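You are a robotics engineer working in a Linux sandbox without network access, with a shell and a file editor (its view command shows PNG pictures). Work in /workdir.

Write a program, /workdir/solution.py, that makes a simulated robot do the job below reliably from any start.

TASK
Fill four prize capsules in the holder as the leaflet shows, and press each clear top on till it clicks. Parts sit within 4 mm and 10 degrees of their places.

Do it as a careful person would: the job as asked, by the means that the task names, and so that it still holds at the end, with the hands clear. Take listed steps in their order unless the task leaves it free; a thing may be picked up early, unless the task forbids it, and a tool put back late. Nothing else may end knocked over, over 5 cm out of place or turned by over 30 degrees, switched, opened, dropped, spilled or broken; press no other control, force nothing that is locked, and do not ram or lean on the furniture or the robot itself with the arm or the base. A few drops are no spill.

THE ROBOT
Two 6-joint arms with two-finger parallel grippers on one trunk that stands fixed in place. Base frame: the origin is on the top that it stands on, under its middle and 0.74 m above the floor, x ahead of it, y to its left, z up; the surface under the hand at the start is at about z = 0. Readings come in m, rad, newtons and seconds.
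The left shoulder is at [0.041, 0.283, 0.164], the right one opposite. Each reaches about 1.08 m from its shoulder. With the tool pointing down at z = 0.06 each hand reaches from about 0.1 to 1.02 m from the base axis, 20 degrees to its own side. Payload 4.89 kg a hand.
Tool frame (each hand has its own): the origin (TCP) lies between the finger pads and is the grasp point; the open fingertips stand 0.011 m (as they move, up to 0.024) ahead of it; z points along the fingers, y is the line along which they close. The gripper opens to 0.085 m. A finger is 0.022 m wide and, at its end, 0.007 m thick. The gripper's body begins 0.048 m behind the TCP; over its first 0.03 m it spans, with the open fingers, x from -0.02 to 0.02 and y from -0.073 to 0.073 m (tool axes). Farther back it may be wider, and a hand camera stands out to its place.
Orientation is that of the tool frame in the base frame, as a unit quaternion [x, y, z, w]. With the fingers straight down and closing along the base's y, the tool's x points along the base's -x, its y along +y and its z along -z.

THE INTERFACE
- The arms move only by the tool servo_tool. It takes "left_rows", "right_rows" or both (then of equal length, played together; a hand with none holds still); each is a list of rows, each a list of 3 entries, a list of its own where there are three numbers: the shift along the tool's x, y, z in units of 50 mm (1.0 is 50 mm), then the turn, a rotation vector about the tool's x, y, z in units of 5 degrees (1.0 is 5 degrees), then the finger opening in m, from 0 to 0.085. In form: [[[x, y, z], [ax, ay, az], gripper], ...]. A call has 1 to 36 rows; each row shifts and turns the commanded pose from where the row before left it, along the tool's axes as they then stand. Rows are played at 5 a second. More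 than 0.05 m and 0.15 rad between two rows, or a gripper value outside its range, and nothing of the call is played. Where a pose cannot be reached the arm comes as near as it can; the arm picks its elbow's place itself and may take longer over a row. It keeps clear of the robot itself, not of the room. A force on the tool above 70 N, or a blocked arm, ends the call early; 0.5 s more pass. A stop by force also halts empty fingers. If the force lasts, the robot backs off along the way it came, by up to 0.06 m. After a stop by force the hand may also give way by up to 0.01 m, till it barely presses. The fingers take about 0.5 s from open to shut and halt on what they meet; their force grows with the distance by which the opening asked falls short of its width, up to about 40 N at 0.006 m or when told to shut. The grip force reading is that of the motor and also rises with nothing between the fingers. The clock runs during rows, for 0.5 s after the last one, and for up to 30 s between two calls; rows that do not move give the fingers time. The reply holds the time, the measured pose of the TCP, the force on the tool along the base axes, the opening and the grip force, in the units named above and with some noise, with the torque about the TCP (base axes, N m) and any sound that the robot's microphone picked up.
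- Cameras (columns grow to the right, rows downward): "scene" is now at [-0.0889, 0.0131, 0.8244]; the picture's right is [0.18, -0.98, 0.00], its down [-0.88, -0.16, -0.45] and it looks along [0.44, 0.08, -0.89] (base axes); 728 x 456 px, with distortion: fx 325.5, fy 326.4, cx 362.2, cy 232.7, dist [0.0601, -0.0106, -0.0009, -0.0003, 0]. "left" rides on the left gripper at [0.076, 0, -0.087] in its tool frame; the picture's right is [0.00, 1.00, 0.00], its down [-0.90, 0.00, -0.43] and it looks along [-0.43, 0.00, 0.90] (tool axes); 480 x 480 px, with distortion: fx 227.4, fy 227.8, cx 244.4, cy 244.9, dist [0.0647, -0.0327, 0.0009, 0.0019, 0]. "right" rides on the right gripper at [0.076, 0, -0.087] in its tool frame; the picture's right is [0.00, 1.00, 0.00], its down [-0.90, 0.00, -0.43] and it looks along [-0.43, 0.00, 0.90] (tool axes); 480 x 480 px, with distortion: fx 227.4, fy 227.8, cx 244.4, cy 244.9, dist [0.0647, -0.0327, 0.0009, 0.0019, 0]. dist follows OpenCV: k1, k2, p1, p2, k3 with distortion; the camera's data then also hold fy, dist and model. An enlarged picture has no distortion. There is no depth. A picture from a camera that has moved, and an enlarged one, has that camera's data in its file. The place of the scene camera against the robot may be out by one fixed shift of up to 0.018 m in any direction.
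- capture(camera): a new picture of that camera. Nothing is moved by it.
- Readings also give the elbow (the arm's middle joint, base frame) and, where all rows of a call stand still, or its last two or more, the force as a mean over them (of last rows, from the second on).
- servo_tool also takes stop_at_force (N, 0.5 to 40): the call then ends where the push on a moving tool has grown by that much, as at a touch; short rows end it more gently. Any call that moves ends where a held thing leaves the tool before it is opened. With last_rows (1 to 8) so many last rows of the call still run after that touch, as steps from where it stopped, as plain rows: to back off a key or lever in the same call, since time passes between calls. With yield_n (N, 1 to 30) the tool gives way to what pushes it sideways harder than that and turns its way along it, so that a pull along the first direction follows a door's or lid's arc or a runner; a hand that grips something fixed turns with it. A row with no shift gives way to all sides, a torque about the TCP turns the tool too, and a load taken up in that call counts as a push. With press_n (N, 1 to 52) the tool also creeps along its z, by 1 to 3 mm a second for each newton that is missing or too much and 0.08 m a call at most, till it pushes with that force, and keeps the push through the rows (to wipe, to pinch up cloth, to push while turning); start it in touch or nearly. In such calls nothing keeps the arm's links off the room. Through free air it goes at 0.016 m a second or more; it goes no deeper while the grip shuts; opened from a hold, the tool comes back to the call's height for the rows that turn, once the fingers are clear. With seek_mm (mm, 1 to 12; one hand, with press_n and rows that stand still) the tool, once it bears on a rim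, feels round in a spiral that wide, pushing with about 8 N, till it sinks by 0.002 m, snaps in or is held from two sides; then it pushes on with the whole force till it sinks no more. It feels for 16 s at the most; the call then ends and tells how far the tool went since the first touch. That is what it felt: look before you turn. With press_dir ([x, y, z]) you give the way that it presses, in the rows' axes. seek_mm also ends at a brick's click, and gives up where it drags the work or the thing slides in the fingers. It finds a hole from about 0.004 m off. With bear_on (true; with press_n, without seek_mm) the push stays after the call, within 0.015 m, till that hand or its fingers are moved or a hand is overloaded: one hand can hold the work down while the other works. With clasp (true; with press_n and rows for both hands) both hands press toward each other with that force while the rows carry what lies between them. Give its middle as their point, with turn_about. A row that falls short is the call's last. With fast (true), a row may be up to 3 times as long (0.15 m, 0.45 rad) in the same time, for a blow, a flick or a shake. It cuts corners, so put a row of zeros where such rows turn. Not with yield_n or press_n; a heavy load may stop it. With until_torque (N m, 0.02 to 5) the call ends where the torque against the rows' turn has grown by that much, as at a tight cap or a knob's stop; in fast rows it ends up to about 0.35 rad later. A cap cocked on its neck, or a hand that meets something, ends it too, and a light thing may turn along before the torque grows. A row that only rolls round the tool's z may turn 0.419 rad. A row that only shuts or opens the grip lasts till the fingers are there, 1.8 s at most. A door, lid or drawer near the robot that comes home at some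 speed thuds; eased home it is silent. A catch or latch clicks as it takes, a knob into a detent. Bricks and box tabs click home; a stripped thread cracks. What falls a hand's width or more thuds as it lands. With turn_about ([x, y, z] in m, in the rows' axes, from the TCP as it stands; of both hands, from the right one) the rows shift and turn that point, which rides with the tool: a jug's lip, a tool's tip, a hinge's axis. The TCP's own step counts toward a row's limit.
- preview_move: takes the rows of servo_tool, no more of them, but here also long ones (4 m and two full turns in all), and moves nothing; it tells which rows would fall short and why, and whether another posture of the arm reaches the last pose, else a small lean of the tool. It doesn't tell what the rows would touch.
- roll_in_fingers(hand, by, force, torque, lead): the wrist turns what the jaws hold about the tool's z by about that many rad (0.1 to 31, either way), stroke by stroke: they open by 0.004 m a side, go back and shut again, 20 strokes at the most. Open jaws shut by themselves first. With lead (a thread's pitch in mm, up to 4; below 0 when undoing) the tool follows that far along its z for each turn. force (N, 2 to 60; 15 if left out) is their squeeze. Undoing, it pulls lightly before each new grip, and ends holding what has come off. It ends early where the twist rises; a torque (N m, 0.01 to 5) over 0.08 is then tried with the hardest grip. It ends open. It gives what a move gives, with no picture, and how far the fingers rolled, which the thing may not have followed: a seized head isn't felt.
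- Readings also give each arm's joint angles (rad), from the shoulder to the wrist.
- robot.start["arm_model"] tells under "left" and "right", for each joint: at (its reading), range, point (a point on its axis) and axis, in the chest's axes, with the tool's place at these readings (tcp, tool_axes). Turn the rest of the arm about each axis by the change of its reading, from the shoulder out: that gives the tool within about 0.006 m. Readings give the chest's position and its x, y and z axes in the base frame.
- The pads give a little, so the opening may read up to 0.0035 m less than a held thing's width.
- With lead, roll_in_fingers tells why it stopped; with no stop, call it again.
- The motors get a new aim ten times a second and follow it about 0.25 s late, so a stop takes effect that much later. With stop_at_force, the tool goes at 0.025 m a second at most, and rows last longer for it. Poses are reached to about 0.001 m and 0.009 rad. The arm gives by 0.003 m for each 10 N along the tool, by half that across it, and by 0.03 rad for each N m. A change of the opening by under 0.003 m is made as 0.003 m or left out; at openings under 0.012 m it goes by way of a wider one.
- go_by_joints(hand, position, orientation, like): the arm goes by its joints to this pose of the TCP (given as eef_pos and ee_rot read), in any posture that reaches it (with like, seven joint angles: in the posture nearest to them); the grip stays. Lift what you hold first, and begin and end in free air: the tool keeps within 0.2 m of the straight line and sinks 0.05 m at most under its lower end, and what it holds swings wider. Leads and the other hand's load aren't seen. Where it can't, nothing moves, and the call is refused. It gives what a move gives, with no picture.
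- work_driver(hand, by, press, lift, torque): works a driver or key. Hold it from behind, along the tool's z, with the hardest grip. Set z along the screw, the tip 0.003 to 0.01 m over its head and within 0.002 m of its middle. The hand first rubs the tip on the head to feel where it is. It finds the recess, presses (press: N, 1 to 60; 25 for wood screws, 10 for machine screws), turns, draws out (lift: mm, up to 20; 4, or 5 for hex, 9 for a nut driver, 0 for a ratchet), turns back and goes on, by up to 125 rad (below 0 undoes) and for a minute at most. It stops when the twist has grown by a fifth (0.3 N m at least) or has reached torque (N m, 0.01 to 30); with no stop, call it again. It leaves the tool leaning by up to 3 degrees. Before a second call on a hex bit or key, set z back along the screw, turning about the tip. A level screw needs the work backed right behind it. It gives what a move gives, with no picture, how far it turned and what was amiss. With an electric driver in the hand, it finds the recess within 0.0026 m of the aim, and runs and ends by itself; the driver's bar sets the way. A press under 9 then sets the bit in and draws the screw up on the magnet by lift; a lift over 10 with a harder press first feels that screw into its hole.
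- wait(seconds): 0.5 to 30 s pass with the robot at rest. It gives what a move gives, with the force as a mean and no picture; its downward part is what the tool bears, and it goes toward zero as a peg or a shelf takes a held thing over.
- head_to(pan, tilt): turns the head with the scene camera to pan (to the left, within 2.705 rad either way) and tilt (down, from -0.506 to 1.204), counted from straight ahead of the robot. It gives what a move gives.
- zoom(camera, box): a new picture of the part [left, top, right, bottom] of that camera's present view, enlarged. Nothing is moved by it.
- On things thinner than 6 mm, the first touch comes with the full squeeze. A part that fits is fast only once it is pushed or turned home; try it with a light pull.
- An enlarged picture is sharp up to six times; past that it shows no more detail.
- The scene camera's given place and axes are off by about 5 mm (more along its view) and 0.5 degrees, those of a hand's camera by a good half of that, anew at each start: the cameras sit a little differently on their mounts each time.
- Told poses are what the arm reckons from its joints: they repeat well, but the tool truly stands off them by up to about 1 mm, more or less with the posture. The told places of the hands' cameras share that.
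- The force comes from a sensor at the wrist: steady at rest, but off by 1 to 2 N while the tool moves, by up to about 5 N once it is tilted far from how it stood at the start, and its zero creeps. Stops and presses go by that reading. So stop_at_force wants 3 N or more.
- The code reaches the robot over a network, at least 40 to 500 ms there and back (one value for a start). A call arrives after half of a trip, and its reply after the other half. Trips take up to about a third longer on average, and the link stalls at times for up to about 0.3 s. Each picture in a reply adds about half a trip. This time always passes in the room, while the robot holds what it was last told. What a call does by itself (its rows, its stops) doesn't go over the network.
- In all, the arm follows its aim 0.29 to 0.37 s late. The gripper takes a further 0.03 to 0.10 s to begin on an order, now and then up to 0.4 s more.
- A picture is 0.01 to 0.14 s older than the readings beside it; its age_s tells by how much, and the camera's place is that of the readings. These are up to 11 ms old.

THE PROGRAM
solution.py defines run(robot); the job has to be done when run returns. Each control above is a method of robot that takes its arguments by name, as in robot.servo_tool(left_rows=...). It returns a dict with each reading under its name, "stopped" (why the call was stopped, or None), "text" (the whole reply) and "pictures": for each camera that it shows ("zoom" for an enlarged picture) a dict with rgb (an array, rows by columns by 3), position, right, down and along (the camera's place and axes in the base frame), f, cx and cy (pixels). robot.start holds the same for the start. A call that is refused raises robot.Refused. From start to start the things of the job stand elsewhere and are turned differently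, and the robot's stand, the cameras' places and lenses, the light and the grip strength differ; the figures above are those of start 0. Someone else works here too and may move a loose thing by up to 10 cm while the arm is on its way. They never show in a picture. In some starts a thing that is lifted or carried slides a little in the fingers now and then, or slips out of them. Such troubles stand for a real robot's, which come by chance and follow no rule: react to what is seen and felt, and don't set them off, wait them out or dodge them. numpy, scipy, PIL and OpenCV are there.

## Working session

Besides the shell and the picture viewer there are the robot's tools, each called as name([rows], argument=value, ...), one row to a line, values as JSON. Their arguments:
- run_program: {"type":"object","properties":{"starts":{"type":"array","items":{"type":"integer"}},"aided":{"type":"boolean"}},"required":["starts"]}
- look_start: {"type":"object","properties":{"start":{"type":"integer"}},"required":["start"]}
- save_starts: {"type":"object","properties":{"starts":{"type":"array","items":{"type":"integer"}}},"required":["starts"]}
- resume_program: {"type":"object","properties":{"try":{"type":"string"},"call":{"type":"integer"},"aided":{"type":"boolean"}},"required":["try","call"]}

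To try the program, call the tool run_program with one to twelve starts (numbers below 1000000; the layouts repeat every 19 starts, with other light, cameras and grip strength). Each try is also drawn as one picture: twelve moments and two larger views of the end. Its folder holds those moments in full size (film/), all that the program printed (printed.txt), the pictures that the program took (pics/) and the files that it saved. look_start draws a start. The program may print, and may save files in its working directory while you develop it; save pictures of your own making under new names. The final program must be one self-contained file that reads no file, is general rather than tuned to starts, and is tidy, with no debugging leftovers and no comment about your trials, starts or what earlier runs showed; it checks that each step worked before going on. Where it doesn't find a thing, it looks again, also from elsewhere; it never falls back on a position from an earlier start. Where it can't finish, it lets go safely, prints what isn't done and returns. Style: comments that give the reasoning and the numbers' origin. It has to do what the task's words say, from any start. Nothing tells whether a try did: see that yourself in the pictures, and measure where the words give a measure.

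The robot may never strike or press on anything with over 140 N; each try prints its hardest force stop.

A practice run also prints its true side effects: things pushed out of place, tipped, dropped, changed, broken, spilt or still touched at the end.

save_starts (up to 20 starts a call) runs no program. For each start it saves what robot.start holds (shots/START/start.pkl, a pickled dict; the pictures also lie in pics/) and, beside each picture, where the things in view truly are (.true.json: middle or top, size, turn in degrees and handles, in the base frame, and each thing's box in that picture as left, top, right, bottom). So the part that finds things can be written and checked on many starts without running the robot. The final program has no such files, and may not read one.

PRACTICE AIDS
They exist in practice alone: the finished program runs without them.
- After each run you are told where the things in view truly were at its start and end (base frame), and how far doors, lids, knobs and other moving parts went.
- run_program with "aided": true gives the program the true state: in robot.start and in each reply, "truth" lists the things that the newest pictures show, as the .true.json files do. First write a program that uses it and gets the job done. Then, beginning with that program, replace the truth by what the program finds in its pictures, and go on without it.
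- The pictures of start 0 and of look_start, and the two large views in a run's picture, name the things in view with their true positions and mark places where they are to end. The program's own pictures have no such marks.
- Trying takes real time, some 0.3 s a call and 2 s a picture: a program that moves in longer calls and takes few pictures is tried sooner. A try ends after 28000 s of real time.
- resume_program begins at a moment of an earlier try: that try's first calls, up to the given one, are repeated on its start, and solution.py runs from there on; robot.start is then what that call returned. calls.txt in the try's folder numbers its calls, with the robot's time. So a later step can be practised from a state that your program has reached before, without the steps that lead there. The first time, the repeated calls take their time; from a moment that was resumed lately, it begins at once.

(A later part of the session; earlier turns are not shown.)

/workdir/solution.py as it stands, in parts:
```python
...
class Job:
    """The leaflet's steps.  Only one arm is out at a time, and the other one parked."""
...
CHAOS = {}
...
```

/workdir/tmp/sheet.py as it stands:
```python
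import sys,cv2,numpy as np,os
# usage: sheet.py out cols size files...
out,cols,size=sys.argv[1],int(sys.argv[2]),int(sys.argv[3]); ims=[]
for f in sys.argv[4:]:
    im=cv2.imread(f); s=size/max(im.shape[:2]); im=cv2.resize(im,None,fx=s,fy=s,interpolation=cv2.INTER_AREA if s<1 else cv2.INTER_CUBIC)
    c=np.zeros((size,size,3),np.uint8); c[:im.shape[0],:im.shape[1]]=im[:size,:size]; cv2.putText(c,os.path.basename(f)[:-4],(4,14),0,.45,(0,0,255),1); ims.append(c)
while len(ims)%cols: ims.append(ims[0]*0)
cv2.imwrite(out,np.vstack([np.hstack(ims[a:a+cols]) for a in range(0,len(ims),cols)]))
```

```bash
cd /workdir; cat dev/d_survey.py; cat dev/build.sh
```

```text
# ------------------------------------------------------------------ the survey

CELL = 0.0015
GRID = np.stack(np.meshgrid(np.arange(-0.12, 0.62, CELL), np.arange(-0.62, 0.62, CELL), 0.0,
                            indexing='ij'), -1)[:, :, 0]
FINGER_ROW = 275        # the open fingers fill a hand camera's picture below this row


def whiteness(image):
    """Paper is warmer in colour than the grey table, though not always brighter."""
    return (ramp(tint(image, 0, 2), 0.01, 0.06) * ramp(saturation(image), 0.3, 0.2)
            * ramp(image.mean(2), 0.2, 0.35))


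def paleness(image):
    """The die is brighter than the 45 mm of table round it, or warmer, and mostly both."""
    around = cv2.medianBlur((image * 160).clip(0, 255).astype(np.uint8), 31) / 160
    ratio = (image + 0.03) / (around + 0.03)
    return (ramp(np.log(ratio.mean(2)) / 0.15 + np.log(ratio[..., 0] / ratio[..., 2]) / 0.08, 0.2, 1.0)
            * ramp(saturation(image), 0.25, 0.15) * ramp(saturation(around), 0.25, 0.15))


def glassiness(image):
    """About 1 higher on a clear top than on the table round it."""
    return (tint(image, 1, 0).clip(-0.02, 0.04) / 0.022 * ramp(saturation(image), 0.16, 0.1)
            * ramp(image.mean(2), 0.15, 0.3))


def ring_mean(values, inner, outer):
    reach = int(outer / CELL) + 1
    radius = CELL * np.hypot(*np.mgrid[-reach:reach + 1, -reach:reach + 1])
    ring = ((radius >= inner) & (radius < outer)).astype(np.float32)
    return cv2.filter2D(values.astype(np.float32), -1, ring / ring.sum())


def peaks(score, least):
    """The best places of a map, as (score, point)."""
    cells = np.argwhere((score > least) & (score == cv2.dilate(score, np.ones((25, 25)))))
    return sorted(((score[i, j], GRID[i, j]) for i, j in cells), key=lambda peak: -peak[0])[:8]


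class Chart:
    """Whole pictures laid flat at half the height of the parts, and merged."""

    LEVEL = GRID + 0.011 * UP

    def __init__(self, views, table):
        self.images, self.weights = [], []
        for view in views:
            pixels = view.pixels(self.LEVEL)
            rays = np.linspace(self.LEVEL[::4, ::4], view.place, 24)[:-3]
            hidden = table.to_screens(rays.reshape(1, -1, 3), view).reshape(rays.shape[:-1]).min(0) < 0.005
            seen = (view.inside(pixels) & (pixels[..., 1] < FINGER_ROW)
                    & (cv2.resize(hidden.astype(np.uint8), GRID.shape[1::-1]) == 0))
            self.images.append(sampled(view.image(), pixels))
            # Steep views count most, since they smear a part's height least over the table.
            self.weights.append(seen * (view.place[2] / length(GRID - view.place)) ** 4)
        self.known = ramp(sum(self.weights), 0.03, 0.1)

    def merged(self, feature, *arguments):
        total = sum(feature(image, *arguments) * weight for image, weight in zip(self.images, self.weights))
        return self.known * total / (sum(self.weights) + 1e-6)

    def spots(self, kind):
        """How much each cell looks like the middle of such a part: a full disc with nothing round it."""
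        if kind == 'die':       # what is hidden may be white too, as the leaflet is
            values = self.merged(paleness)
            return ring_mean(values, 0, 0.009) - ring_mean(values + 1 - self.known, 0.016, 0.022)
        values = self.merged(glassiness) if kind == 'top' else self.merged(likeness, kind)
        if kind in PRIZES:
            return ring_mean(values, 0, 0.009) - ring_mean(values, 0.016, 0.022)
        core, band = ring_mean(values, 0, 0.013), ring_mean(values, 0.013, 0.024)
        return band + np.minimum(core - band, 0.05) - ring_mean(values, 0.031, 0.038)

    def holder(self):
        """The four rings that best keep the holder's pattern, as [x, y, yaw], or None."""
        found = []
        for colour in RINGS:
            values = self.merged(likeness, colour)
            score = ring_mean(values, 0.018, 0.027) - 0.6 * (ring_mean(values, 0, 0.012)
                                                             + ring_mean(values, 0.033, 0.037))
            found.append([complex(*point[:2]) for _, point in peaks(score, 0.3)])
        pattern = np.array([complex(*place) for place in RINGS.values()])
        best, least = None, 0.008
        for rings in map(np.array, itertools.product(*found)):
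            middle = rings.mean()
            yaw = np.angle(((rings - middle) * pattern.conj()).sum())
            miss = abs(rings - middle - pattern * np.exp(1j * yaw)).max()
            if miss < least:
                best, least = np.array([middle.real, middle.imag, yaw]), miss
        return best

    def leaflet(self, holder):
        """The middle of the leaflet's foot, as [x, y, yaw], or None: paper beyond it, table before."""
        paper = (2 * self.merged(whiteness) - self.known) * (off_plate(holder, GRID) > 0.008)
        steps = CELL * np.stack(np.mgrid[-45:46, -165:166, 0:1], -1)[:, :, 0]
        found = []
        for yaw in np.arange(-0.25, 0.25, 0.01):
            beyond, aside, _ = np.moveaxis(steps @ about_z(yaw), -1, 0)
            sheet = (beyond > 0) & (beyond < 0.015) & (abs(aside) < LEAFLET_HALF)
            pattern = 2.0 * sheet - ((abs(beyond) < 0.015) & (abs(aside) < LEAFLET_HALF + 0.025))
            score = cv2.filter2D(paper, -1, pattern / abs(pattern).sum()) * (GRID[..., 0] > holder[0])
            found.append((score.max(), *GRID[np.unravel_index(score.argmax(), score.shape)][:2], yaw))
        score, x, y, yaw = max(found)
        # The chart lies 11 mm above the foot, which draws it some 5 mm toward the cameras.
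        return np.array([x + 0.005, y, yaw]) if score > 0.35 else None


class Thing:
    """A part as last seen: in the base frame, or in the tool's frame while it is held."""

    def __init__(self, kind, place, score):
        self.kind, self.model, self.place, self.score = kind, MODELS[kind], place, score
        self.axes = np.eye(3)
        self.keyed = kind == 'heart'    # whether it is known which side is its front, or of a round part its top
        self.looks = []

    def period(self):
        """The turn after which it cannot be told from what it was."""
        return 2 * np.pi if self.keyed else self.model.period

    def post(self):
        """The upright cylinder that it takes up, as (place, radius, top)."""
        return self.place, self.model.radius + 0.001, self.place[2] + self.model.depth(-self.axes)


class Table:
    """What is known of the table and of what stands on it."""

    def __init__(self, robot):
        self.holder = self.leaflet = None
        self.loose = []
        self.built = {}     # for each ring with a cup, the height of what stands on it
        self.placed = {}    # the parts that are in their places, by (kind, colour of the ring)
        self.clicks = 0         # how many have been heard
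        self.hands = [Hand(robot, name, self) for name in ('left', 'right')]

    def enter(self, entry, thing):
        self.loose.remove(thing)
        self.placed[entry] = thing

    def to_fixtures(self, points):
        """The distance to what bounds the work place.

        The leaflet leans back from its foot, and its prop reaches nearly to the wall.  Low
        things of other jobs stand along that wall, and from 0.55 m to either side.
        """
        if self.leaflet is None:
            return np.ones(points.shape[:-1])
        shifted = points - [*self.leaflet[:2], 0.0]
        local = shifted @ about_z(self.leaflet[2])
        face = np.array([-LEAFLET_HEIGHT, 0.0, LEAFLET_BACK]) / np.hypot(LEAFLET_HEIGHT, LEAFLET_BACK)
        leaflet = np.max([local @ face, abs(local[..., 1]) - LEAFLET_HALF, local[..., 2] - LEAFLET_HEIGHT], 0)
        return np.min([leaflet, LEAFLET_BACK - shifted[..., 0],
                       np.maximum(0.09 - shifted[..., 0], points[..., 2] - 0.07),
                       np.maximum(0.53 - abs(points[..., 1] - self.holder[1]), points[..., 2] - 0.13)], 0)

    def others(self, ignore):
        """The loose things to keep clear of.  What scores less is mostly a gleam on the robot's own stand."""
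        return [thing for thing in self.loose if thing is not ignore and thing.score > 0.55]

    def posts(self, ignore=None):
        return ([thing.post() for thing in self.others(ignore)]
                + [(ring_middle(self.holder, colour), TOP_RADIUS, top) for colour, top in self.built.items()])

    def to_things(self, points, ignore=None):
        if self.holder is None:
            return points[..., 2] - 0.06
        rings = [(ring_middle(self.holder, colour), RING_OUTSIDE, RING_TOP) for colour in RINGS]
        return np.min([np.maximum(off_plate(self.holder, points), points[..., 2] - PLATE_TOP)]
                      + [to_post(points, *post) for post in rings + self.posts(ignore)], 0)

    def ring_at(self, place):
        """The colour of the ring that this place is over, or None."""
        return next((colour for colour in RINGS
                     if length((place - ring_middle(self.holder, colour))[:2]) < 0.014), None)

    def floor_under(self, kind, place):
        if self.ring_at(place) in self.built:
            return TOP_SEAT if kind == 'top' else PLATE_TOP + CUP_FLOOR
        return PLATE_TOP if off_plate(self.holder, place) < 0 else 0.0

    def routes(self, start, goal):
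        """Level routes for a load, the best first.  It is not carried over other things needlessly."""
        spots = [on_holder(self.holder, np.array([x, y, 0.0]))[:2]
                 for x, y in itertools.product((-0.125, 0, 0.125), repeat=2) if x or y]
        spots += [(start + goal) / 2 + 0.08 * way for way in WAYS[::15]]
        posts = self.posts()

        def cost(route):
            points = np.linspace(route[:-1], route[1:], 25)
            risk = 1 + 6 * ramp(off_plate(self.holder, points), 0.03, 0.0)
            for place, radius, _ in posts:
                risk += 6 * ramp(length(points - place[:2]) - radius, 0.035, 0.015)
            return length(np.diff(route, axis=0)) @ risk.mean(0) + 0.02 * len(route)
        return sorted((np.array([start, *via, goal]) for count in range(3)
                       for via in itertools.permutations(spots, count)), key=cost)[:30]

    def to_screens(self, points, view):
        """The distance to what can hide the table in that view: mast, leaflet and the arms."""
        spans = [to_mast(points), self.to_fixtures(points)]
        for hand in self.hands:
            links, _ = arm_links(hand.side, (view.pose if hand is view.hand else hand.parking)[None])
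            spans += [to_capsule(points, *links[name]) - 0.005 for name in ('base', 'shoulder', 'upper arm')]
        return np.min(spans, 0)

    def note(self, views):
        """Replaces the loose things in the area that these pictures show by those seen now.

        What has been seen on the holder from close by is kept, as it may not show from afar.
        """
        chart = Chart(views, self)
        shown = ring_mean(chart.known, 0, 0.02)
        self.loose = [thing for thing in self.loose
                      if shown.flat[length(GRID[..., :2] - thing.place[:2]).argmin()] < 0.9
                      or (thing.score == 1 and off_plate(self.holder, thing.place) < 0)]
        found = []
        for kind, model in MODELS.items():
            if kind != 'top' and (kind, PRIZES.get(kind, kind)) in self.placed:
                continue
            for score, point in peaks(chart.spots(kind), 0.4):
                # The holder's own colours look somewhat like parts, and so does the back of the mast.
                if off_plate(self.holder, point) < 0:
                    score *= score - 0.15 if kind not in ('die', 'top') else 0.0
                score *= ramp(self.to_fixtures(point), 0.0, 0.012) * (0.55 if point[0] < -0.04 else 1.0)
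                height = self.floor_under(kind, point) + model.depth(np.eye(3))
                found.append(Thing(kind, point + height * UP, score))
        for thing in sorted(found, key=lambda thing: -thing.score):
            # Two parts cannot be in one place; 9 mm allow for the survey's error and the prizes' notches.
            if thing.score > 0.3 and all(length(thing.place[:2] - other.place[:2])
                                         > thing.model.radius + other.model.radius - 0.009 for other in self.loose):
                self.loose.append(thing)
#!/bin/bash
cd /workdir/dev
cat a_head.py b1_view.py b2_parts.py c_move.py d_survey.py e_job.py > ../solution.py
[ "$1" = final ] || cat z_debug.py >> ../solution.py
python3 -c "import ast;ast.parse(open('/workdir/solution.py').read())"
```

```bash
cd /workdir; cat dev/z_debug.py; cat dev/x_rounds.py
```

```text
# ================================================================== DEV ONLY
import pickle as _pickle, time as _time, traceback as _tb
_LAST = {}
_REC = []
_run = run


def _things():
    t = _LAST.get('truth')
    return [] if t is None else (t['things'] if isinstance(t, dict) else t)


def _true(kind, place):
    name = 'cup' if kind in RINGS else 'dice' if kind == 'die' else kind
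    c = [a for a in _things() if name in a['name']]
    return min(c, key=lambda a: length(np.array(a['centre']) - place)) if c else None


def _diff(kind, place, axes):
    t = _true(kind, place)
    if t is None:
        return 'no truth'
    c = np.array(t['centre']); c[2] = np.mean(t['foot_top_z'])
    s = ''
    if kind in PRIZES:
        y = np.radians(t['yaw'] + 90)
        if kind in ('star', 'flower') and t['tilt'] < 20:
            c = c - 0.0011 * heading(np.array(y))
        s = f' yaw {np.degrees(wrapped(yaw_of(axes) - y)):.0f}'
    return f'err {np.round((place - c) * 1e3, 1).tolist()}{s} tilt {np.degrees(np.arccos(np.clip(axes[2, 2], -1, 1))):.0f}/{t["tilt"]}'


_LOG = []


def print(*a):
    _LOG.append(' '.join(map(str, a)))
    open('log.txt', 'a').write(_LOG[-1] + '\n')


def _say(*a):
    print(f'[{_LAST.get("n", 0)} {_LAST.get("time_s", 0):.0f}s]', *a)


def _keep(tag, view, *args):
    pic = {k: v for k, v in view.picture.items() if k != 'rgb'}
    _REC.append((tag, _LAST['n'], view.hand.name, view.hand.mount, view.hand.grey, view.hand.holder, pic, args, _things()))


def _wrap(name, after):
    old = globals()[name]

    def new(*a, **k):
        r = old(*a, **k)
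        after(r, *a)
        return r
    globals()[name] = new


def _m(r, view, kind, near, floor, looks=None):
    _keep('lie', view, kind, near, floor); _say(' lie', kind, view.hand.name[0], np.round(r.place, 3).tolist(), f'q {r.quality:.2f}', _diff(kind, r.place, r.axes))


def _h(r, view, kind, place, axes, tool):
    _keep('held', view, kind, place, axes, tool); _say(' held', kind, f'q {r.quality:.2f} moved', np.round((r.place - place) @ tool * 1e3, 1).tolist(), _diff(kind, r.place, r.axes), '| exp', _diff(kind, place, axes), f'gap {view.hand.gap:.4f} {view.hand.squeeze}')


_wrap('measure', _m); _wrap('measure_held', _h)
_wrap('fit_holder', lambda r, v, h: _say('cal', v[0].hand.name, len(v), np.round(r[0], 4).tolist(), np.round(r[1] * 1e3, 1).tolist(), round(r[2], 2)))


def _method(cls, name, after=None, before=None):
    old = getattr(cls, name)

    def new(self, *a, **k):
        if before:
            before(self, *a)
        r = old(self, *a, **k)
        if after:
            after(self, r, *a)
        return r
    setattr(cls, name, new)


def _c(self, r, view, colour):
    _keep('cup', view, colour); m = ring_middle(self.hand.holder, colour) + CUP_HEIGHT / 2 * UP
    _say(' cup', colour, r, _diff(colour, m + np.r_[self.cups.get(colour, (0, 0)), 0], np.eye(3)))


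def _v(r, view, cup):
    points = cup + turned_body((0.016, CUP_HEIGHT / 2), (0.018, CUP_HEIGHT / 2))
    _say(' veil', r, np.percentile(saturation(sampled(view.image(), view.pixels(points)[None])), [10, 50, 90]).round(2))


_wrap('veiled', _v)


def _u(r, view, cup):
    colour = _JOB[0].table.ring_at(cup); kind = next(k for k, c in PRIZES.items() if c == colour); prize = _JOB[0].table.placed[kind, colour]
    s = Matcher(r, kind, prize.place, True).lying([prize.axes], PLATE_TOP + CUP_FLOOR)
    _say(' under', kind, f'q {s.quality:.2f} off {length((s.place - cup)[:2]) * 1e3:.1f} turn {np.degrees(wrapped(view.hand.holder[2] - yaw_of(s.axes), prize.model.period)):.0f}', _diff(kind, s.place, s.axes))


_wrap('unveiled', _u)
_unveiled = unveiled


def unveiled(view, cup):
    r = _unveiled(view, cup)
    key = ('blind', _JOB[0].table.ring_at(cup))
    if CHAOS.get('blind') and key not in _LAST:
        _LAST[key] = True
        _say('CHAOS blind')
        r.rgb = r.rgb * 0
    return r


_method(Job, 'cup_stands', _c)
_method(Job, 'pick', before=lambda s, t, g, w: _say('pick', t.kind, s.hand.name, np.round(g, 3).tolist()))
_method(Job, 'put', lambda s, r, p: _say(' put short', round(r * 1e3, 1), np.round((s.hand.place - p[:3]) * 1e3, 1).tolist(), np.round(p, 3).tolist()))
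_method(Job, 'set_aside', before=lambda s, p: _say(' aside', round(p, 2)))
_method(Job, 'topple', before=lambda s, p, w: _say('TOPPLE', p.kind, np.round(w, 2).tolist()))
_method(Job, 'nudge', before=lambda s, m, o, t: _say(' nudge', np.round(o * 1e3, 1).tolist(), round(np.degrees(t))))
_method(Job, 'recover', before=lambda s: _say('RECOVER', np.round(s.hand.pose, 3).tolist(), _LAST.get('stop')))
_method(Table, 'note', lambda s, r, v: _say('note', len(v), ' '.join(f'{t.kind}({t.place[0]:.2f},{t.place[1]:.2f}){t.score:.1f}' for t in s.loose)))


_play = Hand.play


def _play_log(self, *poses, **k):
    r = _play(self, *poses, **k)
    if k.get('stop_at_force') == 5:
        open('land.txt', 'a').write(f"{_LAST['n']} {self.name} {self.load.kind if self.load else '-'} {k['step']} {bool(r)} {np.round((self.place - poses[-1][:3]) * 1e3, 2).tolist()} {np.round(poses[-1], 4).tolist()}\n")
    return r


Hand.play = _play_log
CHAOS = {}
_JOB = []
_method(Job, '__init__', lambda s, r, robot: _JOB.append(s))
_method(Job, 'rummage', before=lambda s, k: _say('rummage', k))
_RNG = []


def _chaos(robot, k):
    """Lets the load fall somewhere on its way, to practise the recovery."""
    hand = _JOB[0].hand
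    key = hand.name + '_rows'
    if hand.load is None or len(k) > 1 or key not in k or not _LAST.get('travel'):
        return None
    rng, kind = _RNG[0], hand.load.kind
    group = 'cup' if kind in RINGS else 'top' if kind == 'top' else 'prize'
    if rng.random() > CHAOS.get(group, 0) or _LAST.get(('slips', group), 0) >= CHAOS.get('most', 3):
        return None
    rows = k[key]
    if len(rows) < 5:
        return None
    n = max(0, len(rows) - 4 - int(rng.random() ** 1.5 * CHAOS.get('rows', 7)))
    if 'within' in CHAOS:
        if not _JOB[0].table.ring_at(_LAST['goal'][:3]) and off_plate(hand.holder, _LAST['goal'][:3]) > 0 or length((hand.place - _LAST['goal'][:3])[:2]) < 0.05:
            return None
        left = np.cumsum([length(np.array(row[0])) * 0.05 for row in rows][::-1])[::-1]
        n = int(np.argmax(left <= rng.uniform(*CHAOS['within'])))
    _LAST['slips', group] = _LAST.get(('slips', group), 0) + 1
    rows = rows[:n] + [[a, b, hand.gap + 0.006] for a, b, g in rows[n:n + 2]]
    robot.servo_tool(**{key: rows})
    r = robot.servo_tool(**{key: [[[0, 0, 0], [0, 0, 0], hand.opening]] * 3})
    _LAST['n'] += 1
    r['stopped'] = 'chaos'
    _say('CHAOS', kind, np.round(np.array(r[hand.name + '_eef_pos'][:2]) - hand.holder[:2], 3))
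    return r


_put = Job.put


def _put_off(self, pose):
    if self.hand.load.kind == 'top' and pose[2] > 0.045 and _RNG[0].random() < CHAOS.get('off', 0):
        pose = pose + np.r_[0.0018 * heading(_RNG[0].uniform(0, 6.3)), 0, 0]
    return _put(self, pose)


Job.put = _put_off
_travel = Hand.travel


def _travel_on(self, *a, **k):
    _LAST['travel'], _LAST['goal'] = True, a[0]
    try:
        return _travel(self, *a, **k)
    finally:
        _LAST['travel'] = False


Hand.travel = _travel_on


def _verdict(robot):
    t = robot.capture(camera='scene').get('truth')
    if t is None or _JOB[0].table.holder is None:
        return
    things = t['things'] if isinstance(t, dict) else t
    h = _JOB[0].table.holder
    h = np.array([0.24 + 0.05 * round((h[0] - 0.24) / 0.05), 0.05 * round(h[1] / 0.05), 0])
    out, bad = [], []
    for kind, colour in PRIZES.items():
        m = ring_middle(h, colour)
        for name, z in ((kind.replace('die', 'dice'), 0.02), ('cup', 0.022), ('top', 0.044)):
            c = [a for a in things if name in a['name'] and length(np.array(a['centre'][:2]) - m[:2]) < 0.02]
            if not c:
                out.append(f'{colour}:{name}?')
                continue
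            a = c[0]
            d = length(np.array(a['centre']) - [m[0] + 0.0011 * (name in ('star', 'flower')), m[1], z]) * 1e3
            y = 0 if name in ('cup', 'top') else wrapped(a['yaw'] + 90, 360)
            if name not in ('cup', 'top'):
                out.append(f'{name[0]} {d:.1f} {y:.0f}')
            if d > 3.2 or abs(y) > 7 or a['tilt'] > 5:
                bad.append(f'BAD {colour} {name} {d:.1f} yaw {y:.0f} tilt {a["tilt"]}')
    print('[0 0s] VERDICT', ', '.join(out + bad))


_STATES = {}
RESUME = []


def _snapshot(job):
    t = job.table
    flat = lambda thing: (thing.kind, thing.place.tolist(), thing.score, thing.axes.tolist(), thing.keyed)
    if job.hand.load is None and _LAST.get('servo'):
        _STATES[_LAST['servo']] = dict(
            loose=[flat(a) for a in t.loose], placed={k: flat(a) for k, a in t.placed.items()}, built=dict(t.built),
            cups={k: v.tolist() for k, v in job.cups.items()}, holder=t.holder.tolist(), leaflet=t.leaflet.tolist(),
            active=job.hand.name, n=_LAST['servo'],
            hands={h.name: dict(opening=h.opening, **{k: getattr(h, k).tolist() for k in ('holder', 'mount', 'grey', 'pose', 'aim')}) for h in t.hands},
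            lens={h.name: {k: np.array(v).tolist() for k, v in job.robot.start['pictures'][h.name].items() if k != 'rgb'} for h in t.hands})


def _restore(job):
    s, t = RESUME[0], job.table

    def thing(kind, place, score, axes, keyed):
        a = Thing(kind, np.array(place), score); a.axes, a.keyed = np.array(axes), keyed
        return a
    t.loose, t.placed = [thing(*a) for a in s['loose']], {k: thing(*a) for k, a in s['placed'].items()}
    t.built, job.cups = s['built'], {k: np.array(v) for k, v in s['cups'].items()}
    t.holder, t.leaflet = np.array(s['holder']), np.array(s['leaflet'])
    for h in t.hands:
        for k, v in s['hands'][h.name].items():
            setattr(h, k, v if k == 'opening' else np.array(v))
        h.take(job.robot.start)
        if h.name == s['active']:
            job.hand = h
    job.robot.start = dict(job.robot.start, pictures={k: dict(v, rgb=np.zeros((480, 480, 3), np.uint8)) for k, v in s['lens'].items()})
    _LAST['n'] = s['n']


_method(Job, 'undone', before=_snapshot)
_prepare = Job.prepare
Job.prepare = lambda job: _restore(job) if RESUME else _prepare(job)


class _Robot:
    def __init__(self, robot):
        self._r, self.start, self.Refused = robot, robot.start, robot.Refused

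    def __getattr__(self, name):
        def call(**k):
            _LAST['made'] = _LAST.get('made', 0) + 1
            if _LAST['made'] > CHAOS.get('cap', 900):
                raise RuntimeError('call cap')
            r = (name == 'servo_tool' and _chaos(self._r, k)) or getattr(self._r, name)(**k)
            _LAST['n'] = _LAST.get('n', 0) + 1
            if name in ('zoom', 'capture'):
                _LAST['truth'] = r.get('truth')
            _LAST['time_s'] = r.get('time_s', _LAST.get('time_s', 0))
            if name == 'servo_tool':
                _LAST['servo'] = _LAST['n']
                _LAST['stop'] = (r['stopped'] or '')[:90]
                side = 'left' if 'left_rows' in k else 'right'
                if k.get('press_n', 0) > 6 or 'press_dir' in k or k.get('stop_at_force') == 15 or (r['stopped'] and 'stop_at_force' not in k):
                    _say('  servo', {a: b for a, b in k.items() if 'rows' not in a}, _LAST['stop'], r[side + '_eef_pos'], r[side + '_force'])
            for line in r['text'].splitlines():
                if line.startswith('heard') or 'fall short' in line or 'out of reach' in line:
                    _say('  TEXT', line[:150])
            return r
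        return call


def run(robot):
    _RNG.append(np.random.default_rng(CHAOS.get('seed', 0) + int(1e5 * abs(robot.start['left_eef_pos'][0]))))
    try:
        _run(_Robot(robot))
    except Exception:
        print(_tb.format_exc()[-1500:] if _LAST['made'] <= CHAOS.get('cap', 900) else 'CAP')
    _say('end')
    _verdict(robot)
    _pickle.dump(_REC, open('rec.pkl', 'wb'))
    _pickle.dump(_STATES, open('states.pkl', 'wb'))

_work = Job.work
def work(self):
    table = self.table
    method = self.seat_cup if GROUP == 'cup' else self.close_capsule
    self.undone = lambda: [s for s in Job.undone(self) if s[0] == method]
    self.press_top = lambda colour: True
    self.reopened = collections.Counter(dict.fromkeys(PRIZES, 9))
    for rnd in range(ROUNDS):
        _work(self)
        _say('ROUND', rnd)
        if rnd == ROUNDS - 1:
            break
        for colour in RINGS:
            if GROUP == 'cup':
                thing = table.placed.pop((colour, colour)); del table.built[colour]
                thing.place = self.seat(self.hand, colour, colour)
            else:
                thing = table.placed.pop(('top', colour)); table.built[colour] = LIP
            table.loose.append(thing)
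            try:
                self.bring(thing)
            except Trouble as t:
                print('T', t); self.recover()
        self.misses = []
Job.work = work
```

```bash
cd /workdir; ls runs/059_start116 runs/059_start116/film; wc -l runs/059_start116/log.txt; cut -c1-200 runs/059_start116/log.txt | head -150
```

```text
runs/059_start116:
calls.txt
film
film.png
land.txt
log.txt
pics
printed.txt
rec.pkl
solution.py
states.pkl

runs/059_start116/film:
00_0s.png
01_45s.png
02_87s.png
03_133s.png
04_187s.png
05_262s.png
06_362s.png
07_503s.png
08_699s.png
09_821s.png
10_963s.png
11_1046s.png
98 runs/059_start116/log.txt
[361 629s]  lie top r [0.052, -0.132, 0.014] q 0.82 err [0.2, -0.5, 0.0] tilt 0/0
[364 635s]  lie top r [0.052, -0.133, 0.014] q 0.88 err [-0.2, -0.9, 0.0] tilt 0/0
[367 641s]  lie top r [0.052, -0.133, 0.013] q 0.83 err [-0.1, -0.6, -0.0] tilt 0/0
[367 641s] pick top right [0.052, -0.133, 0.023, -0.524, 0.0]
[373 654s]  held top q 0.95 moved [0.4, -0.5, -0.1] err [0.3, 0.2, 0.8] tilt 0/0 | exp err [1.0, 0.4, 0.7] tilt 0/0 gap 0.0509 20.8
[375 654s] CHAOS top [0.042 0.043]
[376 662s]   servo {} chaos [0.232, 0.0417, 0.0643] [0.7, 0.2, 0.1]
Trying again: the part slipped out of the fingers.
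[376 662s] RECOVER [0.232, 0.042, 0.064, -0.524, 0.0] chaos
[380 666s] note 1 top(0.38,-0.31)1.1 top(0.06,-0.23)1.0 top(0.31,-0.20)1.0 top(0.28,0.02)0.5
[380 666s] rummage top
[383 669s]  lie top r [0.278, 0.013, 0.021] q 0.40 err [24.1, -20.3, -14.0] tilt 0/49
[383 669s]  veil False [0.14 0.7  0.83]
[386 674s]  lie top r [0.131, 0.106, 0.021] q 0.46 err [-123.2, 73.5, -14.0] tilt 0/49
[386 674s]  veil False [0.59 0.71 0.75]
[389 678s]  lie top r [0.287, -0.167, 0.021] q 0.00 err [-24.1, 33.1, 8.0] tilt 0/0
[389 678s]  veil False [0.66 0.73 0.77]
[392 681s]  lie top r [0.045, -0.044, 0.021] q 0.00 err [-13.8, 181.6, 8.0] tilt 0/0
[392 681s]  veil False [0.64 0.74 0.8 ]
[395 685s]  lie top r [0.311, -0.201, 0.014] q 0.94 err [0.2, -1.1, 0.0] tilt 0/0
[395 685s] pick top right [0.311, -0.201, 0.023, -0.524, 0.0]
[403 701s]  held top q 0.92 moved [0.7, -0.3, -0.2] err [-0.6, -0.9, 0.3] tilt 0/0 | exp err [0.2, -1.0, 0.1] tilt 0/0 gap 0.0504 16.7
[407 708s]  held top q 0.38 moved [0.5, 0.1, 0.2] err [-9.1, 5.1, 4.7] tilt 0/74 | exp err [-8.7, 4.7, 4.9] tilt 1/74 gap 0.0499 19.2
[412 717s]  put short 0.8 [-0.7, -0.3, -0.4] [0.233, 0.04, 0.054, -0.524, 0.0]
[417 723s]  veil True [0.05 0.11 0.25]
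[417 723s]  under flower q 0.00 off 48.6 turn -25 err [12.6, -58.4, -3.0] yaw 103 tilt 0/26
[420 729s]  lie top r [0.059, -0.228, 0.013] q 0.82 err [0.1, -1.6, -0.0] tilt 0/0
[423 739s]  lie top r [0.059, -0.227, 0.014] q 0.90 err [-0.3, -1.4, 0.0] tilt 0/0
[426 743s]  lie top r [0.059, -0.227, 0.014] q 0.90 err [-0.2, -1.4, 0.0] tilt 0/0
[426 743s] pick top right [0.059, -0.228, 0.025, 1.745, 0.3]
[432 755s]  held top q 0.87 moved [-0.0, 0.4, -0.3] err [0.3, -0.8, 0.7] tilt 0/0 | exp err [0.8, -0.8, 0.5] tilt 0/0 gap 0.0509 20.8
[432 755s]  aside 0.3
[437 766s]  put short 1.1 [-0.6, -0.3, 0.8] [0.112, -0.159, 0.024, 1.745, 0.3]
[442 773s]  lie top r [0.11, -0.158, 0.014] q 0.86 err [0.3, -1.5, 0.0] tilt 0/0
[442 773s] pick top right [0.11, -0.158, 0.023, 1.745, 0.0]
[448 785s]  held top q 0.92 moved [0.4, 0.6, -0.2] err [-0.2, -0.9, 0.6] tilt 0/0 | exp err [0.3, -0.4, 0.4] tilt 0/0 gap 0.0509 17.4
[450 785s] CHAOS top [ 0.032 -0.062]
[451 790s]   servo {} chaos [0.222, -0.063, 0.0637] [-0.9, -0.1, -0.4]
Trying again: the part slipped out of the fingers.
[451 790s] RECOVER [0.222, -0.063, 0.064, 2.201, -0.004] chaos
[455 794s] note 1 top(0.38,-0.31)1.1 top(0.21,-0.13)1.0
[455 794s] rummage top
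[458 798s]  lie top r [0.229, -0.097, 0.021] q 0.35 err [25.2, 30.1, 8.0] tilt 0/0
[458 798s]  veil False [0.53 0.66 0.73]
[461 801s]  lie top r [0.032, -0.088, 0.021] q 0.00 err [-172.1, 39.2, 8.0] tilt 0/0
[461 801s]  veil False [0.57 0.65 0.8 ]
[464 806s]  lie top r [0.091, 0.081, 0.021] q 0.54 err [-138.8, 38.7, -13.5] tilt 0/111
[464 806s]  veil False [0.59 0.71 0.75]
[467 813s]  lie top r [0.204, -0.129, 0.014] q 0.89 err [0.3, -1.6, 0.0] tilt 0/0
[467 813s] pick top right [0.204, -0.129, 0.023, 1.745, 0.0]
[473 826s]  held top q 0.88 moved [0.4, 0.7, -0.3] err [-0.2, -2.0, -0.1] tilt 0/0 | exp err [0.5, -1.5, -0.4] tilt 0/0 gap 0.0509 16.6
[475 826s] CHAOS top [ 0.037 -0.058]
[476 830s]   servo {} chaos [0.2269, -0.0592, 0.0644] [-0.4, -0.4, -0.1]
Trying again: the part slipped out of the fingers.
[476 830s] RECOVER [0.227, -0.059, 0.064, 2.163, 0.006] chaos
[480 834s] note 1 top(0.38,-0.31)1.1 top(0.20,-0.14)1.0
[480 834s] rummage top
[483 838s]  lie top r [0.221, -0.096, 0.021] q 0.35 err [19.9, 46.1, 8.0] tilt 0/0
[483 838s]  veil False [0.56 0.67 0.74]
[486 842s]  lie top r [0.02, -0.081, 0.021] q 0.00 err [-181.4, 60.7, 8.0] tilt 0/0
[486 842s]  veil False [0.57 0.67 0.81]
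[489 846s]  lie top r [0.093, 0.082, 0.021] q 0.53 err [-136.9, 40.4, -13.5] tilt 0/111
[489 846s]  veil False [0.59 0.71 0.76]
[492 854s]  lie top r [0.384, -0.313, 0.014] q 0.92 err [-0.5, -1.8, 0.0] tilt 0/0
[492 854s] pick top right [0.384, -0.313, 0.023, 1.745, 0.0]
[498 866s]  held top q 0.95 moved [0.3, 0.5, -0.3] err [-0.3, -0.8, -0.0] tilt 1/0 | exp err [0.2, -0.5, -0.3] tilt 0/0 gap 0.0509 16.9
[501 871s]  held top q 0.88 moved [0.1, 0.6, -0.3] err [0.2, -1.8, -0.1] tilt 1/1 | exp err [0.6, -1.3, -0.4] tilt 1/1 gap 0.0509 17.2
[504 877s]  put short 0.7 [0.1, -0.6, 0.4] [0.233, -0.042, 0.054, 2.269, 0.0]
[509 883s]  veil True [0.04 0.08 0.16]
[509 883s]  under star q 0.81 off 1.1 turn 1 err [0.5, -1.6, -0.0] yaw -1 tilt 0/0
[512 888s]  lie top r [0.201, -0.143, 0.014] q 0.91 err [-0.1, -1.5, 0.0] tilt 0/0
[512 888s] pick top right [0.201, -0.143, 0.023, 2.618, 0.0]
[518 900s]  held top q 0.93 moved [0.5, 0.8, -0.2] err [0.5, -1.4, 0.5] tilt 0/0 | exp err [0.5, -0.4, 0.3] tilt 0/0 gap 0.0504 17.3
[520 900s] CHAOS top [-0.043  0.042]
[521 906s]   servo {} chaos [0.1477, 0.0403, 0.0653] [-0.1, 0.0, -0.1]
Trying again: the part slipped out of the fingers.
[521 906s] RECOVER [0.148, 0.04, 0.065, 2.443, 0.0] chaos
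[525 910s] note 1 
[525 910s] rummage top
[528 914s]  lie top r [0.091, 0.085, 0.021] q 0.48 err [-99.5, 103.2, -2.5] tilt 0/157
[528 914s]  veil False [0.61 0.71 0.76]
[531 920s]  lie top r [0.203, -0.012, 0.021] q 0.41 err [13.1, 5.6, -2.5] tilt 0/157
[531 920s]  veil False [0.59 0.68 0.81]
[557 956s] note 8 
[557 956s] rummage top
[560 963s]  lie top l [0.091, 0.086, 0.021] q 0.43 err [-99.0, 104.2, -2.5] tilt 0/157
[560 963s]  veil False [0.62 0.71 0.77]
[563 967s]  lie top l [0.199, -0.025, 0.021] q 0.37 err [8.9, -6.6, -2.5] tilt 180/157
[563 967s]  veil False [0.63 0.71 0.79]
[602 1023s] note 12 
[602 1023s] rummage top
[605 1031s]  lie top r [0.099, 0.095, 0.021] q 0.48 err [-130.8, 52.9, -13.5] tilt 0/111
[605 1031s]  veil False [0.65 0.72 0.77]
[608 1035s]  lie top r [0.198, -0.011, 0.021] q 0.37 err [7.7, 7.0, -2.5] tilt 0/157
[608 1035s]  veil False [0.59 0.74 0.83]
Stopped: no top is to be seen.  Not done: a top clicked on the pink cup; a top clicked on the blue cup.
[610 1046s] end
[0 0s] VERDICT h 1.4 2, blue:top?, d 1.4 3, pink:top?, s 1.3 0, yellow:flower?, yellow:cup?, BAD yellow top 9.2 yaw 0 tilt 111
```

```bash
cd /workdir; ls runs/059_start116/pics | head -80 | tr '\n' ' '; cat dev/rec.py; python3 dev/rec.py tmp/a.png 3 520 059_start116:383,407,417,458,528,608
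```

```text
408_zoom.json 408_zoom.png 411_zoom.json 411_zoom.png 414_zoom.json 414_zoom.png 420_zoom.json 420_zoom.png 428_right.json 428_right.png 431_zoom.json 431_zoom.png 434_zoom.json 434_zoom.png 437_zoom.json 437_zoom.png 440_zoom.json 440_zoom.png 443_zoom.json 443_zoom.png 452_zoom.json 452_zoom.png 456_zoom.json 456_zoom.png 466_zoom.json 466_zoom.png 469_zoom.json 469_zoom.png 473_zoom.json 473_zoom.png 476_zoom.json 476_zoom.png 482_zoom.json 482_zoom.png 492_zoom.json 492_zoom.png 499_zoom.json 499_zoom.png 506_right.json 506_right.png 509_zoom.json 509_zoom.png 512_zoom.json 512_zoom.png 515_zoom.json 515_zoom.png 518_zoom.json 518_zoom.png 525_zoom.json 525_zoom.png 532_right.json 532_right.png 535_zoom.json 535_zoom.png 538_zoom.json 538_zoom.png 541_zoom.json 541_zoom.png 544_zoom.json 544_zoom.png 551_zoom.json 551_zoom.png 554_zoom.json 554_zoom.png 562_zoom.json 562_zoom.png 565_zoom.json 565_zoom.png 571_zoom.json 571_zoom.png 578_right.json 578_right.png 582_zoom.json 582_zoom.png 585_zoom.json 585_zoom.png 588_right.json 588_right.png 591_right.json 591_right.png """Helpers to replay the pictures of a run offline."""
import sys,os,glob,re,pickle,numpy as np,cv2
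sys.path.insert(0,'/workdir/dev')
def pic_files(run):
    calls=[l.split() for l in open(f'{run}/calls.txt') if l[0].isdigit()]
    ns=[int(c[0]) for c in calls if c[-1]=='zoom']
    fs=glob.glob(f'{run}/pics/*zoom*.png')
    def key(f):
        b=os.path.basename(f); m=re.findall(r'\d+',b); return (int(m[0]),len(b),b)
    fs.sort(key=key)
    ns=ns[len(ns)-len(fs):]
    return dict(zip(ns,fs))
class H: pass
def records(run,S):
    files=pic_files(run)
    for tag,n,name,mount,grey,holder,pic,args,truth in pickle.load(open(f'{run}/rec.pkl','rb')):
        h=H(); h.name,h.mount,h.grey,h.holder,h.pose=name,mount,grey,holder,None
        yield tag,n,(lambda pic=pic,n=n,h=h: S.View(dict(pic,rgb=cv2.imread(files[n])[...,::-1].copy()),h)),args,truth
if __name__=='__main__':
    # rec.py out cols size run:n,n,n run:n,...
    fs=[]
    for a in sys.argv[4:]:
        r,ns=a.split(':'); f=pic_files(glob.glob(f'/workdir/runs/{r}')[0]); fs+=[f[int(n)] for n in ns.split(',')]
    os.system(f'python3 /workdir/tmp/sheet.py {" ".join(sys.argv[1:4])} {" ".join(fs)}')
```

View /workdir/tmp/a.png

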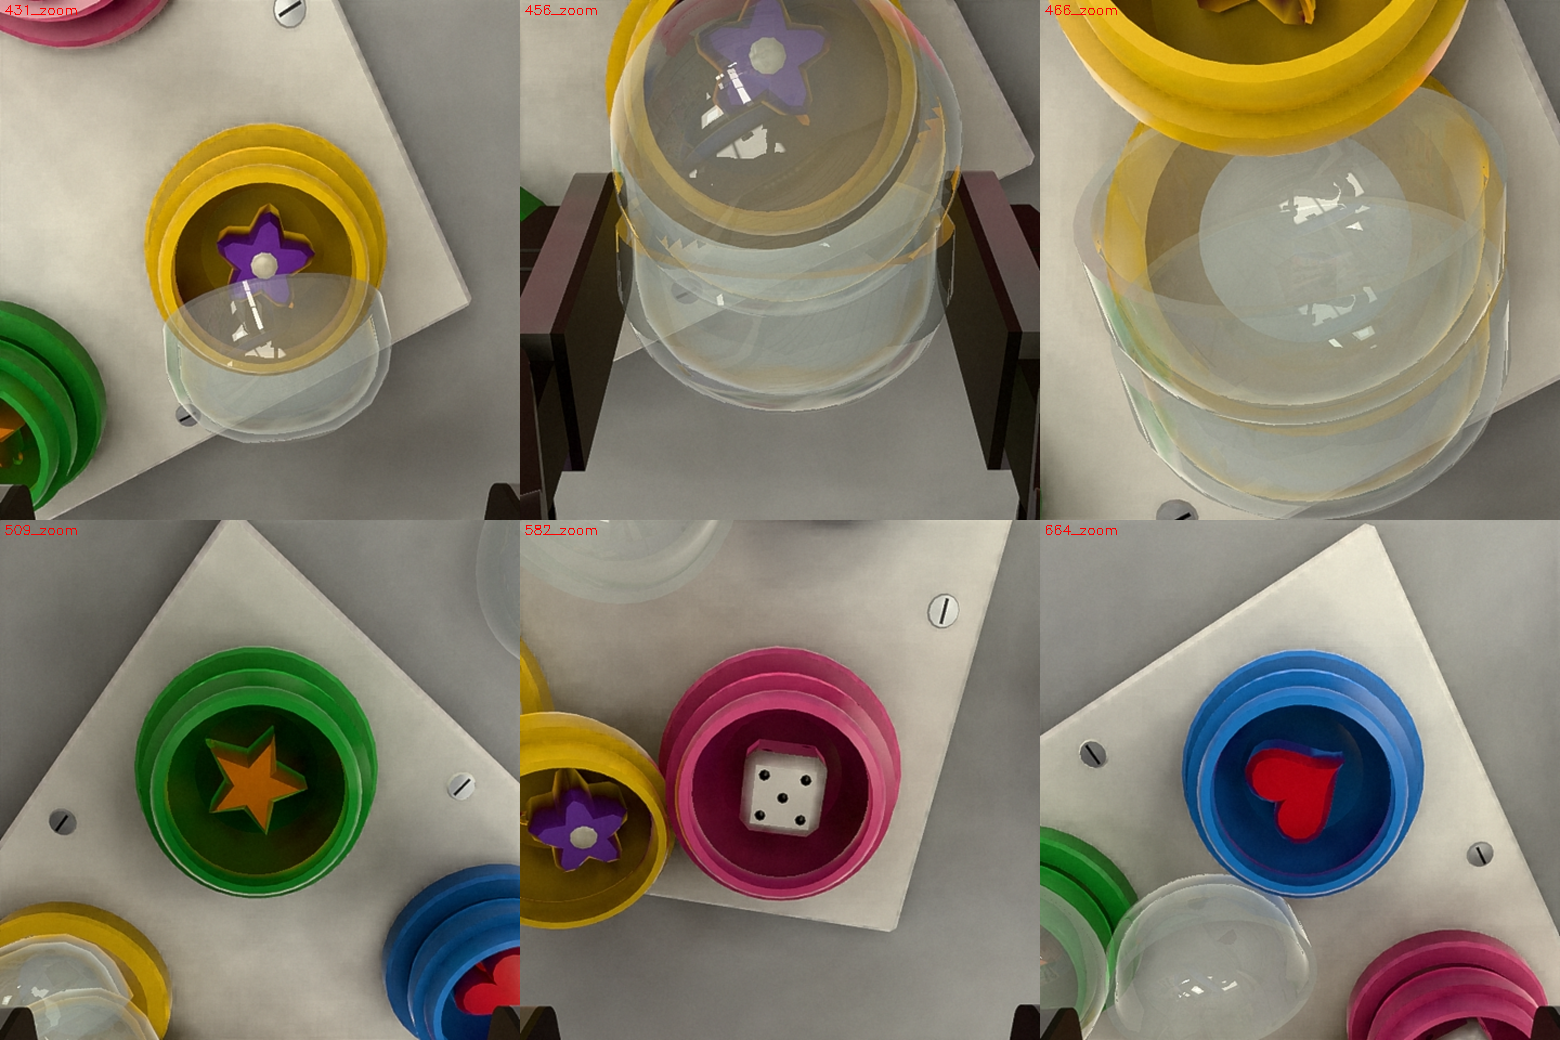

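```bash
cd /workdir; dev/build.sh; cat >> solution.py <<'EOF'
CHAOS.update(prize=0.7, most=3, within=(0.01,0.11), seed=1, cap=1100)
_undone = Job.undone
Job.undone = lambda self: [s for s in _undone(self) if s[0] != self.close_capsule]
EOF
cat tmp/s1.py tmp/s2.py
```

```text
# summary of a batch: troubles, first look after each drop, end truth
import sys,glob,re
for run in sorted(glob.glob(f'/workdir/runs/{sys.argv[1]}_*'),key=lambda r:int(r.split('start')[1])):
    L=open(run+'/log.txt').read().splitlines()
    out=[];last=None;short=None
    for i,l in enumerate(L):
        m=re.match(r'\[(\d+) \d+s\] pick (\w+)',l)
        if m: last=m.group(2); seen=0
        m=re.match(r'.* put short (\S+)',l)
        if m: short=m.group(1)
        m=re.match(r'\[(\d+) \d+s\]  lie (heart|star|flower|die) . \[.*?, .*?, (.*?)\] q (\S+) .*tilt (\S+)',l)
        if m and float(m.group(3))>0.017 and m.group(2)==last:
            if not seen: out.append([m.group(2)[0]+m.group(1),'s'+str(short),'q'+m.group(4)[1:],'' if m.group(5)=='0/0' else m.group(5),0])
            seen=1
        if 'nudge' in l and out: out[-1][-1]+=1
    print('==',run.split('/')[-1],next(l for l in L[::-1] if l.endswith('] end')),' | '.join(' '.join(map(str,o)) for o in out))
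    for i,l in enumerate(L):
        if not l.startswith('[') and not l.startswith('All') or 'VERDICT' in l or 'CHAOS' in l or 'limit' in l and 'servo' in l:
            n=next((x.split()[0][1:] for x in L[i::-1] if x.startswith('[')),'')
            print('  ',n,l[:150])
# chaos summary: each drop, the looks after it, up to the next pick
import sys,glob,re
for run in sorted(glob.glob(f'/workdir/runs/{sys.argv[1]}_*')):
    L=open(run+'/log.txt').read().splitlines(); print('==',run[14:])
    i=0
    for i,l in enumerate(L):
        if 'CHAOS' in l or 'slipped' in l and not any('CHAOS' in x for x in L[i-3:i]):
            out=[re.sub(r' \d+s\]',']',l)[:45]]
            for m in L[i+1:]:
                if '] pick' in m or 'CHAOS' in m or 'True err' in m and 'cup' in out[0]+'cup' and 'lie' not in m and len(out)>1 or 'snap' in m: out.append(m.split()[0][1:]+' '+' '.join(m.split()[2:4])); break
                g=re.search(r'lie \w+ . .*q (\S+) (?:err (\[.*?\]).*tilt (\S+)|no truth)',m)
                if g and float(g.group(1))>0.3: out.append(g.group(1)[1:]+(' %.0fmm %s'%(sum(x*x for x in eval(g.group(2)))**.5,g.group(3)) if g.group(2) else ' nt'))
                elif m.startswith('Trying') and 'slipped' not in m: out.append('T:'+m[14:44])
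                elif 'note 8' in m or 'note 12' in m: out.append('survey')
                elif 'veil' in m: out.append(m.split()[3])
            print('  ',' | '.join(out[:14]+out[14:][-1:]))
    print('  ',[l for l in L if 'VERDICT' in l or l.startswith('Stopped')][0][:170])
```

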